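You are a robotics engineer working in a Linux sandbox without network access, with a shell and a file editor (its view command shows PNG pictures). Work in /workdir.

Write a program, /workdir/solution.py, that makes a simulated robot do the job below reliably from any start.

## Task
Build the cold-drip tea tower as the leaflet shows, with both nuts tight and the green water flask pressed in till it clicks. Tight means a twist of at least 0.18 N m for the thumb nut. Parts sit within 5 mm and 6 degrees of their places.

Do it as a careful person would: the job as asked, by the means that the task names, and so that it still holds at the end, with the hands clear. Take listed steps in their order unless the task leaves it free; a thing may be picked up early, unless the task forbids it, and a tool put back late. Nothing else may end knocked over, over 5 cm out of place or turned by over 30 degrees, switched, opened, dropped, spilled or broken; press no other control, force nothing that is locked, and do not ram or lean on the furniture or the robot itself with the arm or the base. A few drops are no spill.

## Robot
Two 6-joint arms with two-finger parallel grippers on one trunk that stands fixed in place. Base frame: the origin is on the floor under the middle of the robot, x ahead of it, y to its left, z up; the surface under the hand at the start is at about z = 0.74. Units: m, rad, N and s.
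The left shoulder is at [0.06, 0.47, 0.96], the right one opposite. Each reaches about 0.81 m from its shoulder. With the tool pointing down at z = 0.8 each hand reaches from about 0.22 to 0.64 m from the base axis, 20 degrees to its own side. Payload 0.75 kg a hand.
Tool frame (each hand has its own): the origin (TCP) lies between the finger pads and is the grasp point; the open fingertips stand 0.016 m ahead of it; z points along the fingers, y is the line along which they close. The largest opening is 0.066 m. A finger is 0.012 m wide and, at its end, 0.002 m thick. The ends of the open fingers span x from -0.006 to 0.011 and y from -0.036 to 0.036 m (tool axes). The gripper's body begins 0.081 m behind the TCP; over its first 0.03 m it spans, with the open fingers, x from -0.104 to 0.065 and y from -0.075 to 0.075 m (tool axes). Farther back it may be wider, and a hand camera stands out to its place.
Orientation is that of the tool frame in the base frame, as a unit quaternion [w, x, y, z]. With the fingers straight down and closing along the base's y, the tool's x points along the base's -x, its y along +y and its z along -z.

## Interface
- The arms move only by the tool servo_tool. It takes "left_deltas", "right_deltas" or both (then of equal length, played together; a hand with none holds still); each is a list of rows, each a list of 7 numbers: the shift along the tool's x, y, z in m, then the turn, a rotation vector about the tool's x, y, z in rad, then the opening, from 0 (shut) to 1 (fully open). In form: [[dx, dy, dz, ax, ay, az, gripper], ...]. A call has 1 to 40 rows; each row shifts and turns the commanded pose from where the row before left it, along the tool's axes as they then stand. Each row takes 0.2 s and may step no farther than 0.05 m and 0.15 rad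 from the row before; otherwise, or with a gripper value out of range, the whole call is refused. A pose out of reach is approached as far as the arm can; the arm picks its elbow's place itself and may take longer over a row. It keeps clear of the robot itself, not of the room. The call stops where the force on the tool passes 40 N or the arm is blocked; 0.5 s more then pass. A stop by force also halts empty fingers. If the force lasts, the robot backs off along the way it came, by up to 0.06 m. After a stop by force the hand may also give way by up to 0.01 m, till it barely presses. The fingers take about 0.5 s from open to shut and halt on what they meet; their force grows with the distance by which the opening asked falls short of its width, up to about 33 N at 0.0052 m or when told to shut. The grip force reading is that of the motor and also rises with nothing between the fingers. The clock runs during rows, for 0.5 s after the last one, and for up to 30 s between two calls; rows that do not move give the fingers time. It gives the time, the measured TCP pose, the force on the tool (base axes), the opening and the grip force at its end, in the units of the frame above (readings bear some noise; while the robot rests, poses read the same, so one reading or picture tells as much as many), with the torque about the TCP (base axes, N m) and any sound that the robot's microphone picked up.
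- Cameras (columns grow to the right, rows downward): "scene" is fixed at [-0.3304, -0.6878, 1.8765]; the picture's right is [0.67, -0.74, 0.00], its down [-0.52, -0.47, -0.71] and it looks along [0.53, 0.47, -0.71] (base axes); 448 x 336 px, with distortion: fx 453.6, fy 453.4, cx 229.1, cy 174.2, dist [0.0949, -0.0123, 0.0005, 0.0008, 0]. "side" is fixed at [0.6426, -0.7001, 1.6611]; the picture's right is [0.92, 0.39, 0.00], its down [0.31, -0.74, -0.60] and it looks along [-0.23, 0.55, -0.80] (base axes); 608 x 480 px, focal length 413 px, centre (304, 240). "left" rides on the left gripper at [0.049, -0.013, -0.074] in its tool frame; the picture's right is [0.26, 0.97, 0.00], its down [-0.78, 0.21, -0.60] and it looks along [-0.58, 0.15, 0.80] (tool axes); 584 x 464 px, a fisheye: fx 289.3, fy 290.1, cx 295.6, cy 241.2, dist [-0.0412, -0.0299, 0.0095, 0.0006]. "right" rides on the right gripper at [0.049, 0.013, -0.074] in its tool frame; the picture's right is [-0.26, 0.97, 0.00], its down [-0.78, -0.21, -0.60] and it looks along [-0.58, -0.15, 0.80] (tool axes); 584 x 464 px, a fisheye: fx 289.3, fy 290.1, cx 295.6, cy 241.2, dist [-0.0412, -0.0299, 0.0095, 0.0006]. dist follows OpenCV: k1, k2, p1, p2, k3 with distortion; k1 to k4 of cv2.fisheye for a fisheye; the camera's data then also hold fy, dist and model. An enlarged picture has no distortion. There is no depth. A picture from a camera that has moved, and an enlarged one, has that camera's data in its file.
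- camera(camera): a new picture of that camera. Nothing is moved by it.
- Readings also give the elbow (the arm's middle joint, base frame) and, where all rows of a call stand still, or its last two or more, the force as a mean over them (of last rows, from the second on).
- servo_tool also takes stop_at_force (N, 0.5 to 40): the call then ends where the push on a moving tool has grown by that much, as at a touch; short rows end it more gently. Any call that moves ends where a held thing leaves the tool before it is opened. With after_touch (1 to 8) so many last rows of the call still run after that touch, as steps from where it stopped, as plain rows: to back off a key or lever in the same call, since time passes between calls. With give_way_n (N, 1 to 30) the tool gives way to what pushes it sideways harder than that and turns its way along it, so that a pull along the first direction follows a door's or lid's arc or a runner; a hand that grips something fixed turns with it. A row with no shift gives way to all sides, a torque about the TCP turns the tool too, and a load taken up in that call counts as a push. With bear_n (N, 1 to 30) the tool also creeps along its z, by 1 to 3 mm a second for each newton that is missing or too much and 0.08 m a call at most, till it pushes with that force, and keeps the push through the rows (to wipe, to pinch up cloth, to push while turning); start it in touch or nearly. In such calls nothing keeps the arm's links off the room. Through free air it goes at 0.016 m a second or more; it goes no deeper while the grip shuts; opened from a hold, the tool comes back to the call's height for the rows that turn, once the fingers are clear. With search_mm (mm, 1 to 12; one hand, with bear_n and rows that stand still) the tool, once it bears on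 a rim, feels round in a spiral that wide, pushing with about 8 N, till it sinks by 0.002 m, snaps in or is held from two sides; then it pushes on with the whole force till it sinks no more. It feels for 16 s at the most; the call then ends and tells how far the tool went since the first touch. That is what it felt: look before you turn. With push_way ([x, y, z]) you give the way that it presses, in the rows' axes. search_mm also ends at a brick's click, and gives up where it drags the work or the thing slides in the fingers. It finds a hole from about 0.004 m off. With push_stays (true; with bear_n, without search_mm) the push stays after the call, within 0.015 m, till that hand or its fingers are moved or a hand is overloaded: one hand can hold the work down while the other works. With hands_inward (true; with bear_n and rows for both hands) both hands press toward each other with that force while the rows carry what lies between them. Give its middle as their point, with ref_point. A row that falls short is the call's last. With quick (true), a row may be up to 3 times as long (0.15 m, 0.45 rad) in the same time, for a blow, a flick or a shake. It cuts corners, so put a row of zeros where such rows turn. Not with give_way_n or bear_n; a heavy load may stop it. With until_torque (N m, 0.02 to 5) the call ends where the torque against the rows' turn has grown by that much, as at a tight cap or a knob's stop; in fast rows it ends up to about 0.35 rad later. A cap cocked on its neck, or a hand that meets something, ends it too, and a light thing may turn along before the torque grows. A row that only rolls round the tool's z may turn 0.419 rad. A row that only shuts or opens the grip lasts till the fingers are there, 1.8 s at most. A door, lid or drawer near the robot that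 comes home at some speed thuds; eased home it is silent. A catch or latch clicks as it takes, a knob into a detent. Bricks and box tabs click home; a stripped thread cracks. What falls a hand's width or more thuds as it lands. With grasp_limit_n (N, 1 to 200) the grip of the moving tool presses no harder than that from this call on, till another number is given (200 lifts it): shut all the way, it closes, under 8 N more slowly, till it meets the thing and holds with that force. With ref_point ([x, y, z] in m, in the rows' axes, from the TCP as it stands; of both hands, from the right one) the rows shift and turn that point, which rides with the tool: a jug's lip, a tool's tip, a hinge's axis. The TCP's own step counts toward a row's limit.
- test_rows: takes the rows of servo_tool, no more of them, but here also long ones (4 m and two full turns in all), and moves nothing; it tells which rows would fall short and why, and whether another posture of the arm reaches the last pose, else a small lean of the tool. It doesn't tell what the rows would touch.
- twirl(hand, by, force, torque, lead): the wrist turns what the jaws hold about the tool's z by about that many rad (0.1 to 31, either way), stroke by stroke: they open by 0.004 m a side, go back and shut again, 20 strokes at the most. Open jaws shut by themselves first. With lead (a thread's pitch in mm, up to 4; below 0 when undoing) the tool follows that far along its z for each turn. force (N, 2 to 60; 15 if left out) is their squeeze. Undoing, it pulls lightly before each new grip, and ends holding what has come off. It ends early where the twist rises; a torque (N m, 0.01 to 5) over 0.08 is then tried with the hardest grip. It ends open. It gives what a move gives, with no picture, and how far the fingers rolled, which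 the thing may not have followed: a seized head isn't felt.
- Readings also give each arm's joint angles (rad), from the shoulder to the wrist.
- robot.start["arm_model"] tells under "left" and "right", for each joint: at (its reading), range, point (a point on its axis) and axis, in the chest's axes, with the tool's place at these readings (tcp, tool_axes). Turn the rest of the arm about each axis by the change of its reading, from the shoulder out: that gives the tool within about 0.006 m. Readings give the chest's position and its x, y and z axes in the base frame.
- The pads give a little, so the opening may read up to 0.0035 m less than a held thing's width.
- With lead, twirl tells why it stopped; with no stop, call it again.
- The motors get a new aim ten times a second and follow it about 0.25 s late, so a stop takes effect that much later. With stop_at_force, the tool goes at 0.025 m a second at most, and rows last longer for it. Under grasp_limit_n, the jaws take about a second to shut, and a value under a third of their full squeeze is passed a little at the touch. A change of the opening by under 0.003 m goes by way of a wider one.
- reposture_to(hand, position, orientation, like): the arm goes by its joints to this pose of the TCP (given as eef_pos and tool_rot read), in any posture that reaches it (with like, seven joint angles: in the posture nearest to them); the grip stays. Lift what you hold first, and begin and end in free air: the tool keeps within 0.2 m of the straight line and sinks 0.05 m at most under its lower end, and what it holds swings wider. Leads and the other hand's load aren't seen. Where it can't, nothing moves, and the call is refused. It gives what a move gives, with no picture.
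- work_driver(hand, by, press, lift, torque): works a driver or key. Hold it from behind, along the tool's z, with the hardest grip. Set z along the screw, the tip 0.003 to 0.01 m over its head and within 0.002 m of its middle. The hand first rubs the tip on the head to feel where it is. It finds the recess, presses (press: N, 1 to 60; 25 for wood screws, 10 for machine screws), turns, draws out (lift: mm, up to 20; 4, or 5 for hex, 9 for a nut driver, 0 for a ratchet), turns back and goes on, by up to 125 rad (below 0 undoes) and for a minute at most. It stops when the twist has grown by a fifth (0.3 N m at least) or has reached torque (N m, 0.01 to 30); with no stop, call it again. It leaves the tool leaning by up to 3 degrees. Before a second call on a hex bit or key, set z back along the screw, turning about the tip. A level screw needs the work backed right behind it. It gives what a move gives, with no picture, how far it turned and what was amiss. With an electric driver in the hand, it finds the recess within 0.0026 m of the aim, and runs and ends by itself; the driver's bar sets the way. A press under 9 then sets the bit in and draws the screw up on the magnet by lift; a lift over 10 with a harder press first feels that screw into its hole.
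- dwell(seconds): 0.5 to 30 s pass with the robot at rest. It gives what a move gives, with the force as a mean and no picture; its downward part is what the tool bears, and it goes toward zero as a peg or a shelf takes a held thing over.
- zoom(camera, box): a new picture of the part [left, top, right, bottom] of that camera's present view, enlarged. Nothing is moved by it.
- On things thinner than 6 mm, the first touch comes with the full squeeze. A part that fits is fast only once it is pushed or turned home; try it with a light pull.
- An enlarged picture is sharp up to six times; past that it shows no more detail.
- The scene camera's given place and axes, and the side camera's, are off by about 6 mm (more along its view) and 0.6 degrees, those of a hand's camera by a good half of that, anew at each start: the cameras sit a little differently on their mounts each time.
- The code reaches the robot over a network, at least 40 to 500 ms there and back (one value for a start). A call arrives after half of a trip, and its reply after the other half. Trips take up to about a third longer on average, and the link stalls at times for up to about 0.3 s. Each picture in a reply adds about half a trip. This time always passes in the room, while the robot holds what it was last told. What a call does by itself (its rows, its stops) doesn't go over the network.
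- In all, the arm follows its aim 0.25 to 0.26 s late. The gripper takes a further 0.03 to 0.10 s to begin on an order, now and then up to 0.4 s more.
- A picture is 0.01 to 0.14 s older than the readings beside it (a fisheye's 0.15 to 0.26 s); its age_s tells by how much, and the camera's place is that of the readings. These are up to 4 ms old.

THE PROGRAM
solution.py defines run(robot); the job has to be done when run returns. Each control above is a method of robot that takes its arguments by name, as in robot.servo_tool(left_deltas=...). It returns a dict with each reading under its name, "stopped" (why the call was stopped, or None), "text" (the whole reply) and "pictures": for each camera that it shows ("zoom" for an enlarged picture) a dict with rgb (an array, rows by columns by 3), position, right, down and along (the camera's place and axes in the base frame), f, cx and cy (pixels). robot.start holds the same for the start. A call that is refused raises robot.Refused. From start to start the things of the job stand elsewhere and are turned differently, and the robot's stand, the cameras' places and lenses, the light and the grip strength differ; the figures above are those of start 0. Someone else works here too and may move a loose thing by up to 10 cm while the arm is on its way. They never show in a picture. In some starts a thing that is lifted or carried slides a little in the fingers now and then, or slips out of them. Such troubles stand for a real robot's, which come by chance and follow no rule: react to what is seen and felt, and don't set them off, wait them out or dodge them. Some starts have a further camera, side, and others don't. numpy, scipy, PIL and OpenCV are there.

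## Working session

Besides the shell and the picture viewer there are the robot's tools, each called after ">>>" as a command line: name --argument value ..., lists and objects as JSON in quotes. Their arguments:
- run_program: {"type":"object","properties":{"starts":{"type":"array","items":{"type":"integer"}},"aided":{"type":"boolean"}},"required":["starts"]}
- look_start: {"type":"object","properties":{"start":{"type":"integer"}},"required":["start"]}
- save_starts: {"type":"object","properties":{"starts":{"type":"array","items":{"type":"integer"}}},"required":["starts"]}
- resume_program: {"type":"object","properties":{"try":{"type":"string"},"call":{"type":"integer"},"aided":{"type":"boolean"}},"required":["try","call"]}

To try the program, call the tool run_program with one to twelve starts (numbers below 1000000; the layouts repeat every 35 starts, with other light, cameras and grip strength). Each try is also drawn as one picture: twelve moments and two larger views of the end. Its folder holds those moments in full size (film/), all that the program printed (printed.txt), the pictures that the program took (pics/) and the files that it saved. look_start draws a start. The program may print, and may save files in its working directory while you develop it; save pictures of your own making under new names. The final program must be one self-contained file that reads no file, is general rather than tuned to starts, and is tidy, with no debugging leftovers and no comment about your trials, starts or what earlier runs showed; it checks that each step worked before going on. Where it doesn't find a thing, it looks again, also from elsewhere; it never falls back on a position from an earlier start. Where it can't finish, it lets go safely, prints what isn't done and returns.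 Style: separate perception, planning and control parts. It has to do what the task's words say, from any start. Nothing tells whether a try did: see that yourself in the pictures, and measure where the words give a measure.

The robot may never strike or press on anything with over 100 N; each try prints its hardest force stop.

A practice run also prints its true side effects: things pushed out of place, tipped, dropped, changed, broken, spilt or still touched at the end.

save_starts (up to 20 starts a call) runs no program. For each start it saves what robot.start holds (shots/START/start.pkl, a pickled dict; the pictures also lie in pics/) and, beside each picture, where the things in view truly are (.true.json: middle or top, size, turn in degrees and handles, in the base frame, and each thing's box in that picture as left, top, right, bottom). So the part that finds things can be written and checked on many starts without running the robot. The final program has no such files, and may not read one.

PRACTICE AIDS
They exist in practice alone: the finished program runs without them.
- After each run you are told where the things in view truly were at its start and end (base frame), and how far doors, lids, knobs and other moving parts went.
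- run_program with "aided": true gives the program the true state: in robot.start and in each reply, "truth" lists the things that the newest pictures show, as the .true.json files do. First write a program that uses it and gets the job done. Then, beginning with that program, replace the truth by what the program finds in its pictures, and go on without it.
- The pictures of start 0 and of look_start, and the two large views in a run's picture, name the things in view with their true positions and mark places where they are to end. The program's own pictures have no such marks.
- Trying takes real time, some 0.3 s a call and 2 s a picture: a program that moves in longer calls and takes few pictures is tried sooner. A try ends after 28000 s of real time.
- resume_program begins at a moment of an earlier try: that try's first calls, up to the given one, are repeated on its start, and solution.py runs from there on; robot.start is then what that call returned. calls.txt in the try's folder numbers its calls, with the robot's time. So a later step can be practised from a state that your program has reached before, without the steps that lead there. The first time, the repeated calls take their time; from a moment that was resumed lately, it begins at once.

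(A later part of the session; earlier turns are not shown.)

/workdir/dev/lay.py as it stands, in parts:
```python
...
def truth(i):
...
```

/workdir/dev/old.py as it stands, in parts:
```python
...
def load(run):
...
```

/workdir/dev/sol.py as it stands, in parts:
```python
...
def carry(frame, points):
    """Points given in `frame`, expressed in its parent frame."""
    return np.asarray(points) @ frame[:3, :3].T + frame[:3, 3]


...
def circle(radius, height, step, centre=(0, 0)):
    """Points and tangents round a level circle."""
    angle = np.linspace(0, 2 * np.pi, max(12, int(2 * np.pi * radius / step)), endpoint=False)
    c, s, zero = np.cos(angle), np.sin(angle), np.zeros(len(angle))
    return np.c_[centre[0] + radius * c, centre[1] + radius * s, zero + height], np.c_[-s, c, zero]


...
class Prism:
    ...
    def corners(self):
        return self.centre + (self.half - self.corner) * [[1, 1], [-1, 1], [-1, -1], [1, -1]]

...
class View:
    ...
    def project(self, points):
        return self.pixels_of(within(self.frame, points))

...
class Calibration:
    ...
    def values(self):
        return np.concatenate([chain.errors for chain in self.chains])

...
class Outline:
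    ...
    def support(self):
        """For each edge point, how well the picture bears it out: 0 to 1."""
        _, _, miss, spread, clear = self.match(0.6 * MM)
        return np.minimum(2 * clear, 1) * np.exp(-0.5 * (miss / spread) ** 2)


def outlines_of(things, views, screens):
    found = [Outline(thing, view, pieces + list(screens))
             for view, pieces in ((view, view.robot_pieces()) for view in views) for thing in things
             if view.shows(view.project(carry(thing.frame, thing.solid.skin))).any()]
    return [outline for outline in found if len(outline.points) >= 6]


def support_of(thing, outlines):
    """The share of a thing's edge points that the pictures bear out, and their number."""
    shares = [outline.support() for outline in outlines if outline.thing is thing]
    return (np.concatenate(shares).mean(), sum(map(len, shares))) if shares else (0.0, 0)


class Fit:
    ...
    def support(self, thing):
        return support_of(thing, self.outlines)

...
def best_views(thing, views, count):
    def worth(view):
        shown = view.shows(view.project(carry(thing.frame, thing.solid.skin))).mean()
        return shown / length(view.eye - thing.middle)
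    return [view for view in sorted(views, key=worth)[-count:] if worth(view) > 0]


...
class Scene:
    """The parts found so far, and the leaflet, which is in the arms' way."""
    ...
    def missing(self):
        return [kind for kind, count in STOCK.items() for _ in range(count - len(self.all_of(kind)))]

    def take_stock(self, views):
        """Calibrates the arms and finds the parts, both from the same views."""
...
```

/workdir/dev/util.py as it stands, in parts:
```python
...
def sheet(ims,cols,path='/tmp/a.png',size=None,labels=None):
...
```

```bash
cd /workdir && cat dev/lib0.py dev/util.py dev/old.py dev/lay.py dev/offline.py solution.py; ls runs/009_start0 runs/009_start0/*/ | head -50; ls shots/0 shots/0/pics; ls /tmp/*.pkl
```

```text
import numpy as np, pickle, cv2, time
from scipy.spatial.transform import Rotation as Rot
np.set_printoptions(precision=4,suppress=True,linewidth=170)
SIDE={'left':1,'right':-1}
def rx(a): c,s=np.cos(a),np.sin(a); return np.array([[1,0,0],[0,c,-s],[0,s,c]])
def ry(a): c,s=np.cos(a),np.sin(a); return np.array([[c,0,s],[0,1,0],[-s,0,c]])
def rz(a): c,s=np.cos(a),np.sin(a); return np.array([[c,-s,0],[s,c,0],[0,0,1]])
def pose(p=(0,0,0),R=None):
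    T=np.eye(4);T[:3,3]=p
    if R is not None:T[:3,:3]=R
    return T
def inv(T): return pose(-T[:3,:3].T@T[:3,3],T[:3,:3].T)
def rv(R): return Rot.from_matrix(R).as_rotvec()
def ex(v): return cv2.Rodrigues(np.array(v,float))[0]
def shoulder(h): return np.array([.06,.47*SIDE[h],.96])
def frames(h,q):
    R0=rz(q[0]);R1=R0@ry(q[1]);s=shoulder(h);e=s+R1@[.05955,0,.3];R2=R1@ry(q[2]);w=e+R2@[0,0,.3]
    R3=R2@rz(q[3]);R4=R3@ry(q[4]);R5=R4@rz(q[5]);t=w+R5@[0,0,.1998]
    return np.array([s,s,e,w,w,w]),np.array([R0[:,2],R1[:,1],R2[:,1],R3[:,2],R4[:,1],R5[:,2]]),pose(t,R5)
def fk(h,q): return frames(h,q)[2]
def jac(h,q):
    P,A,T=frames(h,q);return np.vstack([np.cross(A,T[:3,3]-P).T,A.T])
L1=np.hypot(.05955,.3);A1=np.arctan2(.05955,.3)
def ik(h,T,flip=False):
    w=T[:3,3]-.1998*T[:3,2]-shoulder(h);q0=np.arctan2(w[1],w[0]);r=np.hypot(w[0],w[1]);d=np.linalg.norm(w)
    if d>=L1+.3: return None
    q1=np.arctan2(r,w[2])-np.arccos((L1**2+d*d-.09)/(2*L1*d))-A1
    q2=np.pi-np.arccos((L1**2+.09-d*d)/(2*L1*.3))+A1
    M=(rz(q0)@ry(q1+q2)).T@T[:3,:3];s=-1 if flip else 1
    return np.array([q0,q1,q2,np.arctan2(s*M[1,2],s*M[0,2]),s*np.arccos(np.clip(M[2,2],-1,1)),np.arctan2(s*M[2,1],-s*M[2,0])])
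def tool_R(az,tilt,roll=0): return rz(az)@ry(np.pi-tilt)@rz(roll)
def getq(r,h):
    q=np.array(r[h+'_joint angles'])[[0,1,3,4,5,6]]
    return q*np.array([-1,1,1,-1,1,-1]) if h=='left' else q
def getT(r,h):
    w,x,y,z=r[h+'_tool_rot'];return pose(r[h+'_eef_pos'],Rot.from_quat([x,y,z,w]).as_matrix())
class Arm:
    def __init__(s,robot,h):
        s.robot=robot;s.h=h;s.r=robot.start;s.cmd=getT(s.r,h);s.g=1
    @property
    def q(s): return getq(s.r,s.h)
    @property
    def T(s): return getT(s.r,s.h)
    def rows(s,Ts,step=.04,ang=.13):
        rows=[];C=s.cmd
        for T in Ts:
            d=T[:3,3]-C[:3,3];w=rv(C[:3,:3].T@T[:3,:3]);n=max(1,int(np.ceil(max(np.linalg.norm(d)/step,np.linalg.norm(w)/ang))))
            for i in range(n):
                rows.append([*map(float,(C[:3,:3]@ex(w*i/n)).T@d/n),*map(float,w/n),s.g])
            C=T
        return rows
    def move(s,Ts,step=.04,hold=0,**kw):
        if isinstance(Ts,np.ndarray): Ts=[Ts]
        rows=s.rows(Ts,step)+[[0,0,0,0,0,0,s.g]]*hold
        for i in range(0,len(rows),40):
            s.r=s.robot.servo_tool(**{s.h+'_deltas':rows[i:i+40]},**kw)
            if s.r['stopped']: print('STOP',s.r['stopped']);break
        s.cmd=Ts[-1]
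        E=inv(s.cmd)@s.T
        if np.linalg.norm(E[:3,3])>.05 or np.linalg.norm(rv(E[:3,:3]))>.15:
            print('DESYNC',s.cmd[:3,3],E[:3,3],rv(E[:3,:3]),[l for l in s.r['text'].split('\n') if not l.startswith(('left_','right_','chest'))]);s.cmd=s.T
        return s.r
def camT(p): return pose(p['position'],Rot.from_matrix(np.array([p['right'],p['down'],p['along']]).T).as_matrix())
def proj_cam(p,X):
    X=np.atleast_2d(X);fy=p.get('fy',p['f'])
    if p.get('model')=='fisheye':
        r=np.hypot(X[:,0],X[:,1])+1e-12;t=np.arctan2(r,X[:,2]);k=p['dist'];t2=t*t
        d=t*(1+t2*(k[0]+t2*(k[1]+t2*(k[2]+t2*k[3]))))/r;x=X[:,0]*d;y=X[:,1]*d
    else:
        x=X[:,0]/X[:,2];y=X[:,1]/X[:,2]
        if p.get('model')=='radial':
            k1,k2,p1,p2,k3=p['dist'];r2=x*x+y*y;d=1+r2*(k1+r2*(k2+r2*k3))
            x,y=x*d+2*p1*x*y+p2*(r2+2*x*x),y*d+p1*(r2+2*y*y)+2*p2*x*y
    return np.c_[p['f']*x+p['cx'],fy*y+p['cy']]
def proj(p,X,T=None):
    T=camT(p) if T is None else T
    return proj_cam(p,(np.atleast_2d(X)-T[:3,3])@T[:3,:3])
def unproj(p,uv):
    uv=np.atleast_2d(uv);x=(uv[:,0]-p['cx'])/p['f'];y=(uv[:,1]-p['cy'])/p.get('fy',p['f'])
    if p.get('model')=='fisheye':
        r=np.hypot(x,y)+1e-12;k=p['dist'];tt=np.linspace(0,1.5,600);t2=tt*tt
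        t=np.interp(r,tt*(1+t2*(k[0]+t2*(k[1]+t2*(k[2]+t2*k[3])))),tt)
        return np.c_[x/r*np.sin(t),y/r*np.sin(t),np.cos(t)]
    V=np.c_[x,y,np.ones(len(x))]
    if p.get('model')=='radial':
        for _ in range(8):
            e=proj_cam(p,V)-uv;V[:,0]-=e[:,0]/p['f'];V[:,1]-=e[:,1]/p['f']
    return V/np.linalg.norm(V,axis=1)[:,None]

def zoom_at(robot,cam,u,v,w,shape=(464,584)):
    w=min(w,shape[0]/2-1);u=float(np.clip(u,w,shape[1]-w));v=float(np.clip(v,w,shape[0]-w))
    z=robot.zoom(camera=cam,box=[max(0,u-w),max(0,v-w),min(shape[1],u+w),min(shape[0],v+w)])['pictures']['zoom'];z['box']=[u-w,v-w,u+w,v+w]
    return z
def fineq(r,h):
    q0=getq(r,h);T=getT(r,h);F=fk(h,q0);e=np.r_[T[:3,3]-F[:3,3],rv(T[:3,:3]@F[:3,:3].T)]
    W=np.array([1/1e-4]*3+[1/1e-3]*3);A=np.vstack([jac(h,q0)*W[:,None],np.eye(6)/6e-4])
    return q0+np.linalg.lstsq(A,np.r_[e*W,np.zeros(6)])[0]
def quat(T):
    x,y,z,w=Rot.from_matrix(T[:3,:3]).as_quat();return [float(w),float(x),float(y),float(z)]
import numpy as np, cv2
def sheet(ims,cols,path='/tmp/a.png',size=None,labels=None):
    if size: ims=[cv2.resize(i,(size,int(size*i.shape[0]/i.shape[1])),interpolation=cv2.INTER_AREA) for i in ims]
    h=max(i.shape[0] for i in ims);w=max(i.shape[1] for i in ims);rows=-(-len(ims)//cols)
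    W=np.zeros((rows*h,cols*w,3),np.uint8)
    for k,i in enumerate(ims):
        y,x=k//cols*h,k%cols*w
        W[y:y+i.shape[0],x:x+i.shape[1]]=i if i.ndim==3 else i[...,None]
        if labels: cv2.putText(W,str(labels[k]),(x+3,y+14),0,.45,(255,255,0),1)
    cv2.imwrite(path,W[...,::-1])
def plot(panels,path='/tmp/a.png',w=1800,h=130):
    ims=[]
    for name,series in panels:
        im=np.full((h,w,3),255,np.uint8);lo=min(np.nanmin(s) for s in series);hi=max(np.nanmax(s) for s in series)+1e-9
        Y=lambda v:h-4-(np.asarray(v)-lo)/(hi-lo)*(h-8)
        cv2.line(im,(0,int(Y(0))),(w,int(Y(0))),(200,200,200));im[-1]=0
        for s,c in zip(series,[(0,0,0),(0,0,255),(0,160,0),(255,0,0),(200,0,200),(0,160,200)]):
            cv2.polylines(im,[np.int32(np.c_[np.linspace(0,w-1,len(s)),Y(s)]*8)],False,c,1,cv2.LINE_AA,3)
        cv2.putText(im,f'{name} {lo:.3g}..{hi:.3g}',(3,12),0,.45,(120,0,0));ims.append(im)
    cv2.imwrite(path,np.vstack(ims))
"loads the early data sets into the real classes"
import pickle,sol as S,numpy as np,lib0 as L0
from sol import *
np.set_printoptions(precision=2,suppress=True,linewidth=170)
def chains(start):
    out={}
    for h in SIDES:
        M=inverse(L0.getT(start,h))@L0.camT(start['pictures'][h]);M[:3,3]=[.0485,-.0129*SIDES[h],-.074]
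        out[h]=Chain(h,L0.shoulder(h),M)
        out[h].off=start['pictures'][h]['position']-(L0.getT(start,h)@M)[:3,3]
    return out
def mkview(ch,pic,flip=False,gap=.066,other=None):
    return View(pic,(ch,ch.motor_joints(pose(-ch.off)@L0.camT(pic)@inverse(ch.mount),flip),gap),other)
def load(run):
    d=pickle.load(open(f'/workdir/runs/{run}/log.pkl','rb'));C=chains(d['start'])
    for e in d['log']:
        oh='left' if e['h']=='right' else 'right';o=(C[oh],L0.getq(e['r'],oh),.066)
        fl=L0.getq(e['r'],e['h'])[4]<0
        e['view']=mkview(C[e['h']],e['pic'],fl,other=o)
        if 'zoom' in e: e['zview']=mkview(C[e['h']],e['zoom'],fl,other=o)
    return d,C
import glob,json,pickle,numpy as np,cv2
def truth(i):
    seen={}
    for f in glob.glob(f'/workdir/shots/{i}/pics/*.true.json'):
        for t in json.load(open(f))['things']: seen[(t['name'],tuple(t['centre']))]=t
    T=list(seen.values())
    if not any('plinth' in t['name'] for t in T):
        d=[t for t in T if 'dish' in t['name']][0];T.append(dict(name='marble plinth',centre=list(np.array(d['centre'])+[.17,.075,.009]),yaw=-90,size=[.19,.11,.03]))
    if not any('dish' in t['name'] for t in T):
        d=[t for t in T if 'plinth' in t['name']][0];T.append(dict(name='tiny dish',centre=list(np.array(d['centre'])-[.17,.075,.009]),yaw=-90,size=[.056,.053,.012]))
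    return T
if __name__=='__main__':
  S=300
  W=np.full((4*260,5*400,3),255,np.uint8)
  for i in range(20):
    T=truth(i)
    ox,oy=(i%5)*400+200,(i//5)*260+265
    P=lambda x,y:(int(ox-y*S),int(oy-x*S))
    print(i,[(t['name'][:6],t['centre'][:2],t['yaw']) for t in T if t['name'] in('tiny dish','marble plinth','tower post','square-holed shelf','round-holed shelf')])
    sub=W
    for s in(1,-1):
        cv2.circle(W,P(.06,.47*s),3,(0,0,0),-1)
        pts=[P(.06+.6*np.cos(a),s*(.47-.6*np.sin(a))) for a in np.linspace(-.3,1.3,30)]
        cv2.polylines(W,[np.array(pts)],False,(200,200,200))
    for t in T:
        x,y,_=t['centre']
        if 'post' in t['name'] or 'shelf' in t['name'] or 'plinth' in t['name']:
            a=np.radians(t['yaw']+(90 if 'post' in t['name'] else 0));L,w=(.277,.022) if 'post' in t['name'] else t['size'][:2]
            pts=[P(x+u*L/2*np.cos(a)-v*w/2*np.sin(a),y+u*L/2*np.sin(a)+v*w/2*np.cos(a)) for u,v in((1,1),(1,-1),(-1,-1),(-1,1))]
            cv2.polylines(W,[np.array(pts)],True,(0,60,120))
        else: cv2.circle(W,P(x,y),int(t['size'][0]/2*S),(0,0,0))
        if 'dish' in t['name']:
            cv2.rectangle(W,P(x+.17-.055,y+.075-.095),P(x+.17+.055,y+.075+.095),(0,150,0))
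        cv2.putText(W,t['name'].split()[-1][:3] if 'shelf' not in t['name'] else t['name'][:2],P(x-.01,y+.03),0,.35,(0,0,255))
    cv2.putText(W,str(i),P(.1,0),0,.6,(0,0,0))
  cv2.imwrite('/tmp/a.png',W)
"plans all steps on the saved layouts"
from old import *
import lay,time,sys
def scene_of(i):
    C=chains(pickle.load(open('/workdir/shots/0/start.pkl','rb')));sc=Scene(C.values())
    for t in lay.truth(i):
        k=[k for k in STOCK if k.name in t['name']][0];yaw=np.radians(t['yaw']+(90 if k is POST else 0))
        th=Thing(k,pose([*t['centre'][:2],.74],about_z(yaw))@k.rest@pose([0,.006*(k is DRIPPER),0]));sc.things.append(th)
    p=sc.all_of(PLINTH)[0];sc.built=[p];x,y=p.frame[:2,3]
    sc.furniture[1:]=[Placed(box((0,150),(-210,210),(0,300)),pose([max(.69,x+.16),y+.27,.74],about_y(.48)))]
    return sc,C
def desc(P,s):
    T=s.tool;q=P.chains[s.side].joints(T,s.flipped)
    return f"{s.cost:.1f} t{np.degrees(np.arccos(-T[2,2]))*(1 if T[2,0]<=0 else -1):.0f}{'F' if s.flipped else ''}"
if __name__=='__main__':
  for i in map(int,sys.argv[1:]):
    sc,C=scene_of(i);P=Planner(sc,C);out=[];t0=time.time()
    if sc.missing(): print('missing',[k.name for k in sc.missing()])
    for st in STEPS:
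        c=[t for t in sc.all_of(st.kind) if t not in sc.built]
        if not c: c=[Thing(st.kind,pose([.4,-.6,.74]))];sc.things+=c
        th=c[0];s=st.kind.name.split()[-1][:4]+':'
        for k in range(3):
            try: a,b,fin=P.transfer(th,st)
            except Setback as e: s+='FAIL';break
            s+=f'[{a.side[0]} {desc(P,a)}>{desc(P,b)}]';th.frame=b.part
            if fin: break
        th.frame=P.seat(st);sc.built.append(th);out.append(s)
        if st.kind is TEA_BALL: th.frame=raised(th.frame,-.051)
        if st.kind is NUT: th.frame=raised(th.frame,-.011)
    print(i,f'{time.time()-t0:.0f}s',*out,flush=True)
import sys; sys.path.insert(0,'/workdir/dev')
from lib0 import *
def run(robot):
    rng=np.random.default_rng(0);A={h:Arm(robot,h) for h in SIDE};log=[]
    Q={'right':np.array([.5,.35,1.45,-.3,.8,.3]),'left':np.array([-.3,.2,1.2,.9,1.1,-.8])}
    for h in SIDE:
        T=fk(h,Q[h]);robot.reposture_to(hand=h,position=T[:3,3].tolist(),orientation=quat(T));A[h].cmd=T
    def go(tag,f):
        kw={}
        for h,a in A.items():
            Ts=f(h,a.cmd);kw[h+'_deltas']=a.rows(Ts);a.cmd=Ts[-1]
        r=robot.servo_tool(**kw);log.append(dict(tag=tag,r=r,cmd={h:A[h].cmd for h in A}))
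    for j in range(6):
        st=[.001,.004,.002,.002,.002,.002][j]
        for k in [1]*12+[-1]*16:
            go(f'j{j}',lambda h,C:[fk(h,ik(h,C)+np.eye(6)[j]*st*k)])
    for ax,st in((0,.0005),(2,-.002)):
        for k in [-1]*12+[1]*20:
            go(f'c{ax}',lambda h,C:[pose(np.eye(3)[ax]*st*k)@C])
    for k in range(10): go('still',lambda h,C:[C])
    for k in range(8): go('detour',lambda h,C:[C@pose(R=rz(.03)),C])
    pickle.dump(log,open('log.pkl','wb'))
runs/009_start0:
calls.txt
film
film.png
log.pkl
pics
printed.txt
solution.py

runs/009_start0/film/:
00_0s.png
01_17s.png
02_33s.png
03_50s.png
04_67s.png
05_84s.png
06_107s.png
07_125s.png
08_148s.png
09_175s.png
10_206s.png
11_237s.png

runs/009_start0/pics/:
000_left.json
000_left.png
000_right.json
000_right.png
000_scene.json
000_scene.png
000_side.json
000_side.png
shots/0:
pics
start.pkl

shots/0/pics:
000_left.json
000_left.png
000_left.true.json
000_right.json
000_right.png
000_right.true.json
000_scene.json
000_scene.png
000_scene.true.json
000_side.json
000_side.png
000_side.true.json
/tmp/004_start0.pkl
/tmp/004_start16.pkl
/tmp/004_start6.pkl
```

View /workdir/start0/pics/000_side.png

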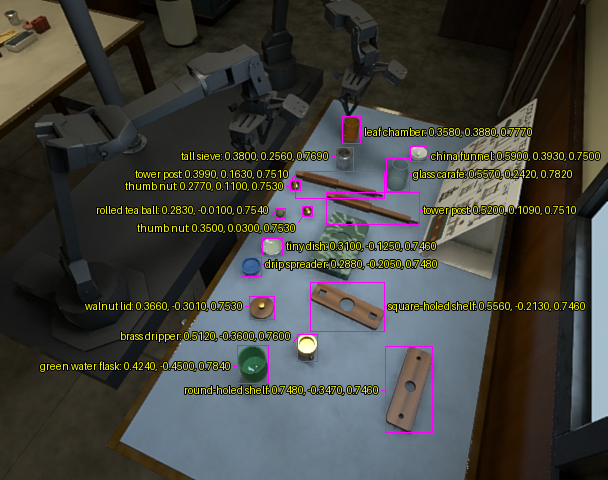

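```bash
cd /workdir && cat > dev/draw.py <<'EOF'
import numpy as np, cv2
import sol as S
from sol import *
def overlay(view, things, screens, crop=None, size=420, pad=12, raw=False):
    outs=outlines_of(things,[view],screens)
    pts=[(view.project(carry(o.thing.frame,o.points)),o.support()) for o in outs]
    H,W=view.rgb.shape[:2]
    if crop is None: c=np.array([W/2,H/2]);r=W/2
    else:
        P=view.project(crop);lo=np.clip(P.min(0),0,[W,H]);hi=np.clip(P.max(0),0,[W,H]);c=(lo+hi)/2;r=(hi-lo).max()/2+pad
    k=size/(2*r);M=np.array([[k,0,size/2-k*c[0]],[0,k,size/2-k*c[1]]])
    im=cv2.warpAffine(view.rgb,M,(size,size),flags=cv2.INTER_CUBIC)
    im=(255*(im/255.)**.7).astype(np.uint8)
    if not raw:
      for P,s in pts:
        for p,v in zip(P@M[:,:2].T+M[:,2],s):
            cv2.circle(im,(int(p[0]*8),int(p[1]*8)),7,(0,255,0) if v>.5 else (255,0,0),-1,cv2.LINE_AA,3)
    return im
EOF
cat > /tmp/t.py <<'EOF'
from old import *
import lay,time,sys,util,draw
for run in sys.argv[1:]:
    d,C=load(run);views=[e['view'] for e in d['log']]
    sc=Scene(C.values());t=time.time();sc.take_stock(views);print(run,len(views),time.time()-t,[k.name for k in sc.missing()])
    T=lay.truth(int(run.split('start')[1]));ims=[];lab=[]
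    for th in sc.things:
        c=[x for x in T if th.kind.name in x['name']]
        vs=best_views(th,views,6);s=support_of(th,outlines_of([th],vs,sc.things))
        e=min([(th.middle-x['centre'])*1e3 for x in c],key=length) if c else None
        print(f'{th.kind.name:20s}',e,np.round(s,2))
        ims.append(draw.overlay(vs[-1],[th],sc.things,carry(th.frame,th.solid.skin),300));lab.append(f'{s[0]:.2f}')
    print(sc.furniture[1].frame,sc.furniture[1].solid.corners[[0,-1]])
util.sheet(ims,6,labels=lab)
EOF
./p /tmp/t.py 004_start0 004_start6 004_start16
```

```text
004_start0 72 74.62050938606262 []
post                 [-0.84 -1.36  0.  ] [   0.78 1145.  ]
walnut lid           [-2.59 -0.31  0.24] [  0.67 527.  ]
post                 [-0.87 -0.99  0.1 ] [   0.79 1063.  ]
china funnel         [-0.7  -0.99  0.19] [  0.67 636.  ]
tea ball             [-2.23 -0.54 -0.49] [ 0.74 96.  ]
round-holed shelf    [-2.19 -2.65 -0.24] [  0.73 948.  ]
green water flask    [-3.61 -0.64  0.3 ] [  0.82 724.  ]
square-holed shelf   [-2.29 -0.77 -0.21] [   0.72 1439.  ]
tiny dish            [-1.68 -0.2   0.07] [  0.5 667. ]
glass carafe         [-0.75 -0.63  0.93] [  0.8 794. ]
thumb nut            [-1.21 -0.83 -0.09] [  0.61 282.  ]
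marble plinth        [-1.74 -0.78 -0.23] [   0.56 1724.  ]
sieve                [-1.18 -0.82  0.06] [   0.68 1189.  ]
brass dripper        [-6.    3.54  0.14] [  0.54 839.  ]
leaf chamber         [-0.34 -0.32  0.59] [  0.67 740.  ]
drip spreader        [-2.28  0.44  0.52] [  0.68 691.  ]
thumb nut            [-1.44  0.27 -0.08] [  0.7 274. ]
[[ 0.87  0.03  0.5   0.77]
 [-0.02  1.   -0.01  0.21]
 [-0.5  -0.    0.87  0.9 ]
 [ 0.    0.    0.    1.  ]] [[-0.   -0.24 -0.3 ]
 [ 0.15  0.28  0.14]]
004_start6 72 100.5943591594696 ['drip spreader', 'brass dripper', 'tiny dish']
post                 [-9.53  8.95 -0.28] [   0.77 1205.  ]
tea ball             [-6.67  7.58 -0.52] [  0.82 126.  ]
post                 [-10.45   8.73  -0.43] [   0.76 1194.  ]
walnut lid           [-2.3  10.14  0.49] [  0.63 466.  ]
china funnel         [-13.31  10.32  -0.17] [  0.67 553.  ]
square-holed shelf   [-4.85 10.38 -0.07] [   0.53 1131.  ]
green water flask    [-4.18  8.27  0.15] [  0.69 757.  ]
marble plinth        [-6.91  9.09 -0.07] [   0.57 1515.  ]
thumb nut            [-7.37  7.25 -0.08] [  0.62 265.  ]
thumb nut            [-4.82  6.16  0.03] [  0.54 311.  ]
round-holed shelf    [-3.44  8.63 -0.05] [  0.67 790.  ]
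leaf chamber         [-13.15   9.08   0.47] [  0.8 748. ]
sieve                [-11.21   6.77  -0.2 ] [  0.66 927.  ]
glass carafe         [-11.02  11.07   0.59] [  0.71 706.  ]
[[ 0.86 -0.12  0.5   0.83]
 [ 0.11  0.99  0.06  0.17]
 [-0.5   0.    0.87  0.9 ]
 [ 0.    0.    0.    1.  ]] [[-0.   -0.23 -0.3 ]
 [ 0.15  0.23  0.15]]
004_start16 72 130.83408617973328 ['tiny dish']
walnut lid           [4.42 3.88 0.19] [  0.67 402.  ]
post                 [ 4.36  3.89 -0.12] [   0.76 1149.  ]
post                 [ 4.05  3.51 -0.04] [   0.72 1136.  ]
china funnel         [4.17 3.24 0.15] [  0.62 658.  ]
tea ball             [ 4.74  4.24 -0.55] [  0.82 118.  ]
green water flask    [5.09 1.94 0.29] [  0.61 940.  ]
brass dripper        [-0.14 -1.02  0.35] [  0.49 818.  ]
round-holed shelf    [ 5.78  1.66 -0.41] [   0.71 1068.  ]
square-holed shelf   [ 4.8   3.61 -0.59] [   0.68 1502.  ]
marble plinth        [ 4.55  3.78 -0.32] [   0.59 1765.  ]
glass carafe         [5.05 3.74 1.08] [  0.77 610.  ]
thumb nut            [ 4.68  3.4  -0.2 ] [  0.56 288.  ]
sieve                [4.76 3.25 0.06] [   0.65 1180.  ]
leaf chamber         [4.41 3.66 0.41] [  0.67 755.  ]
thumb nut            [ 4.3   3.17 -0.4 ] [  0.59 312.  ]
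drip spreader        [4.59 3.35 0.55] [  0.51 747.  ]
[[ 0.87 -0.    0.5   0.78]
 [ 0.    1.    0.    0.12]
 [-0.5   0.    0.87  0.9 ]
 [ 0.    0.    0.    1.  ]] [[-0.   -0.23 -0.3 ]
 [ 0.15  0.23  0.15]]
```

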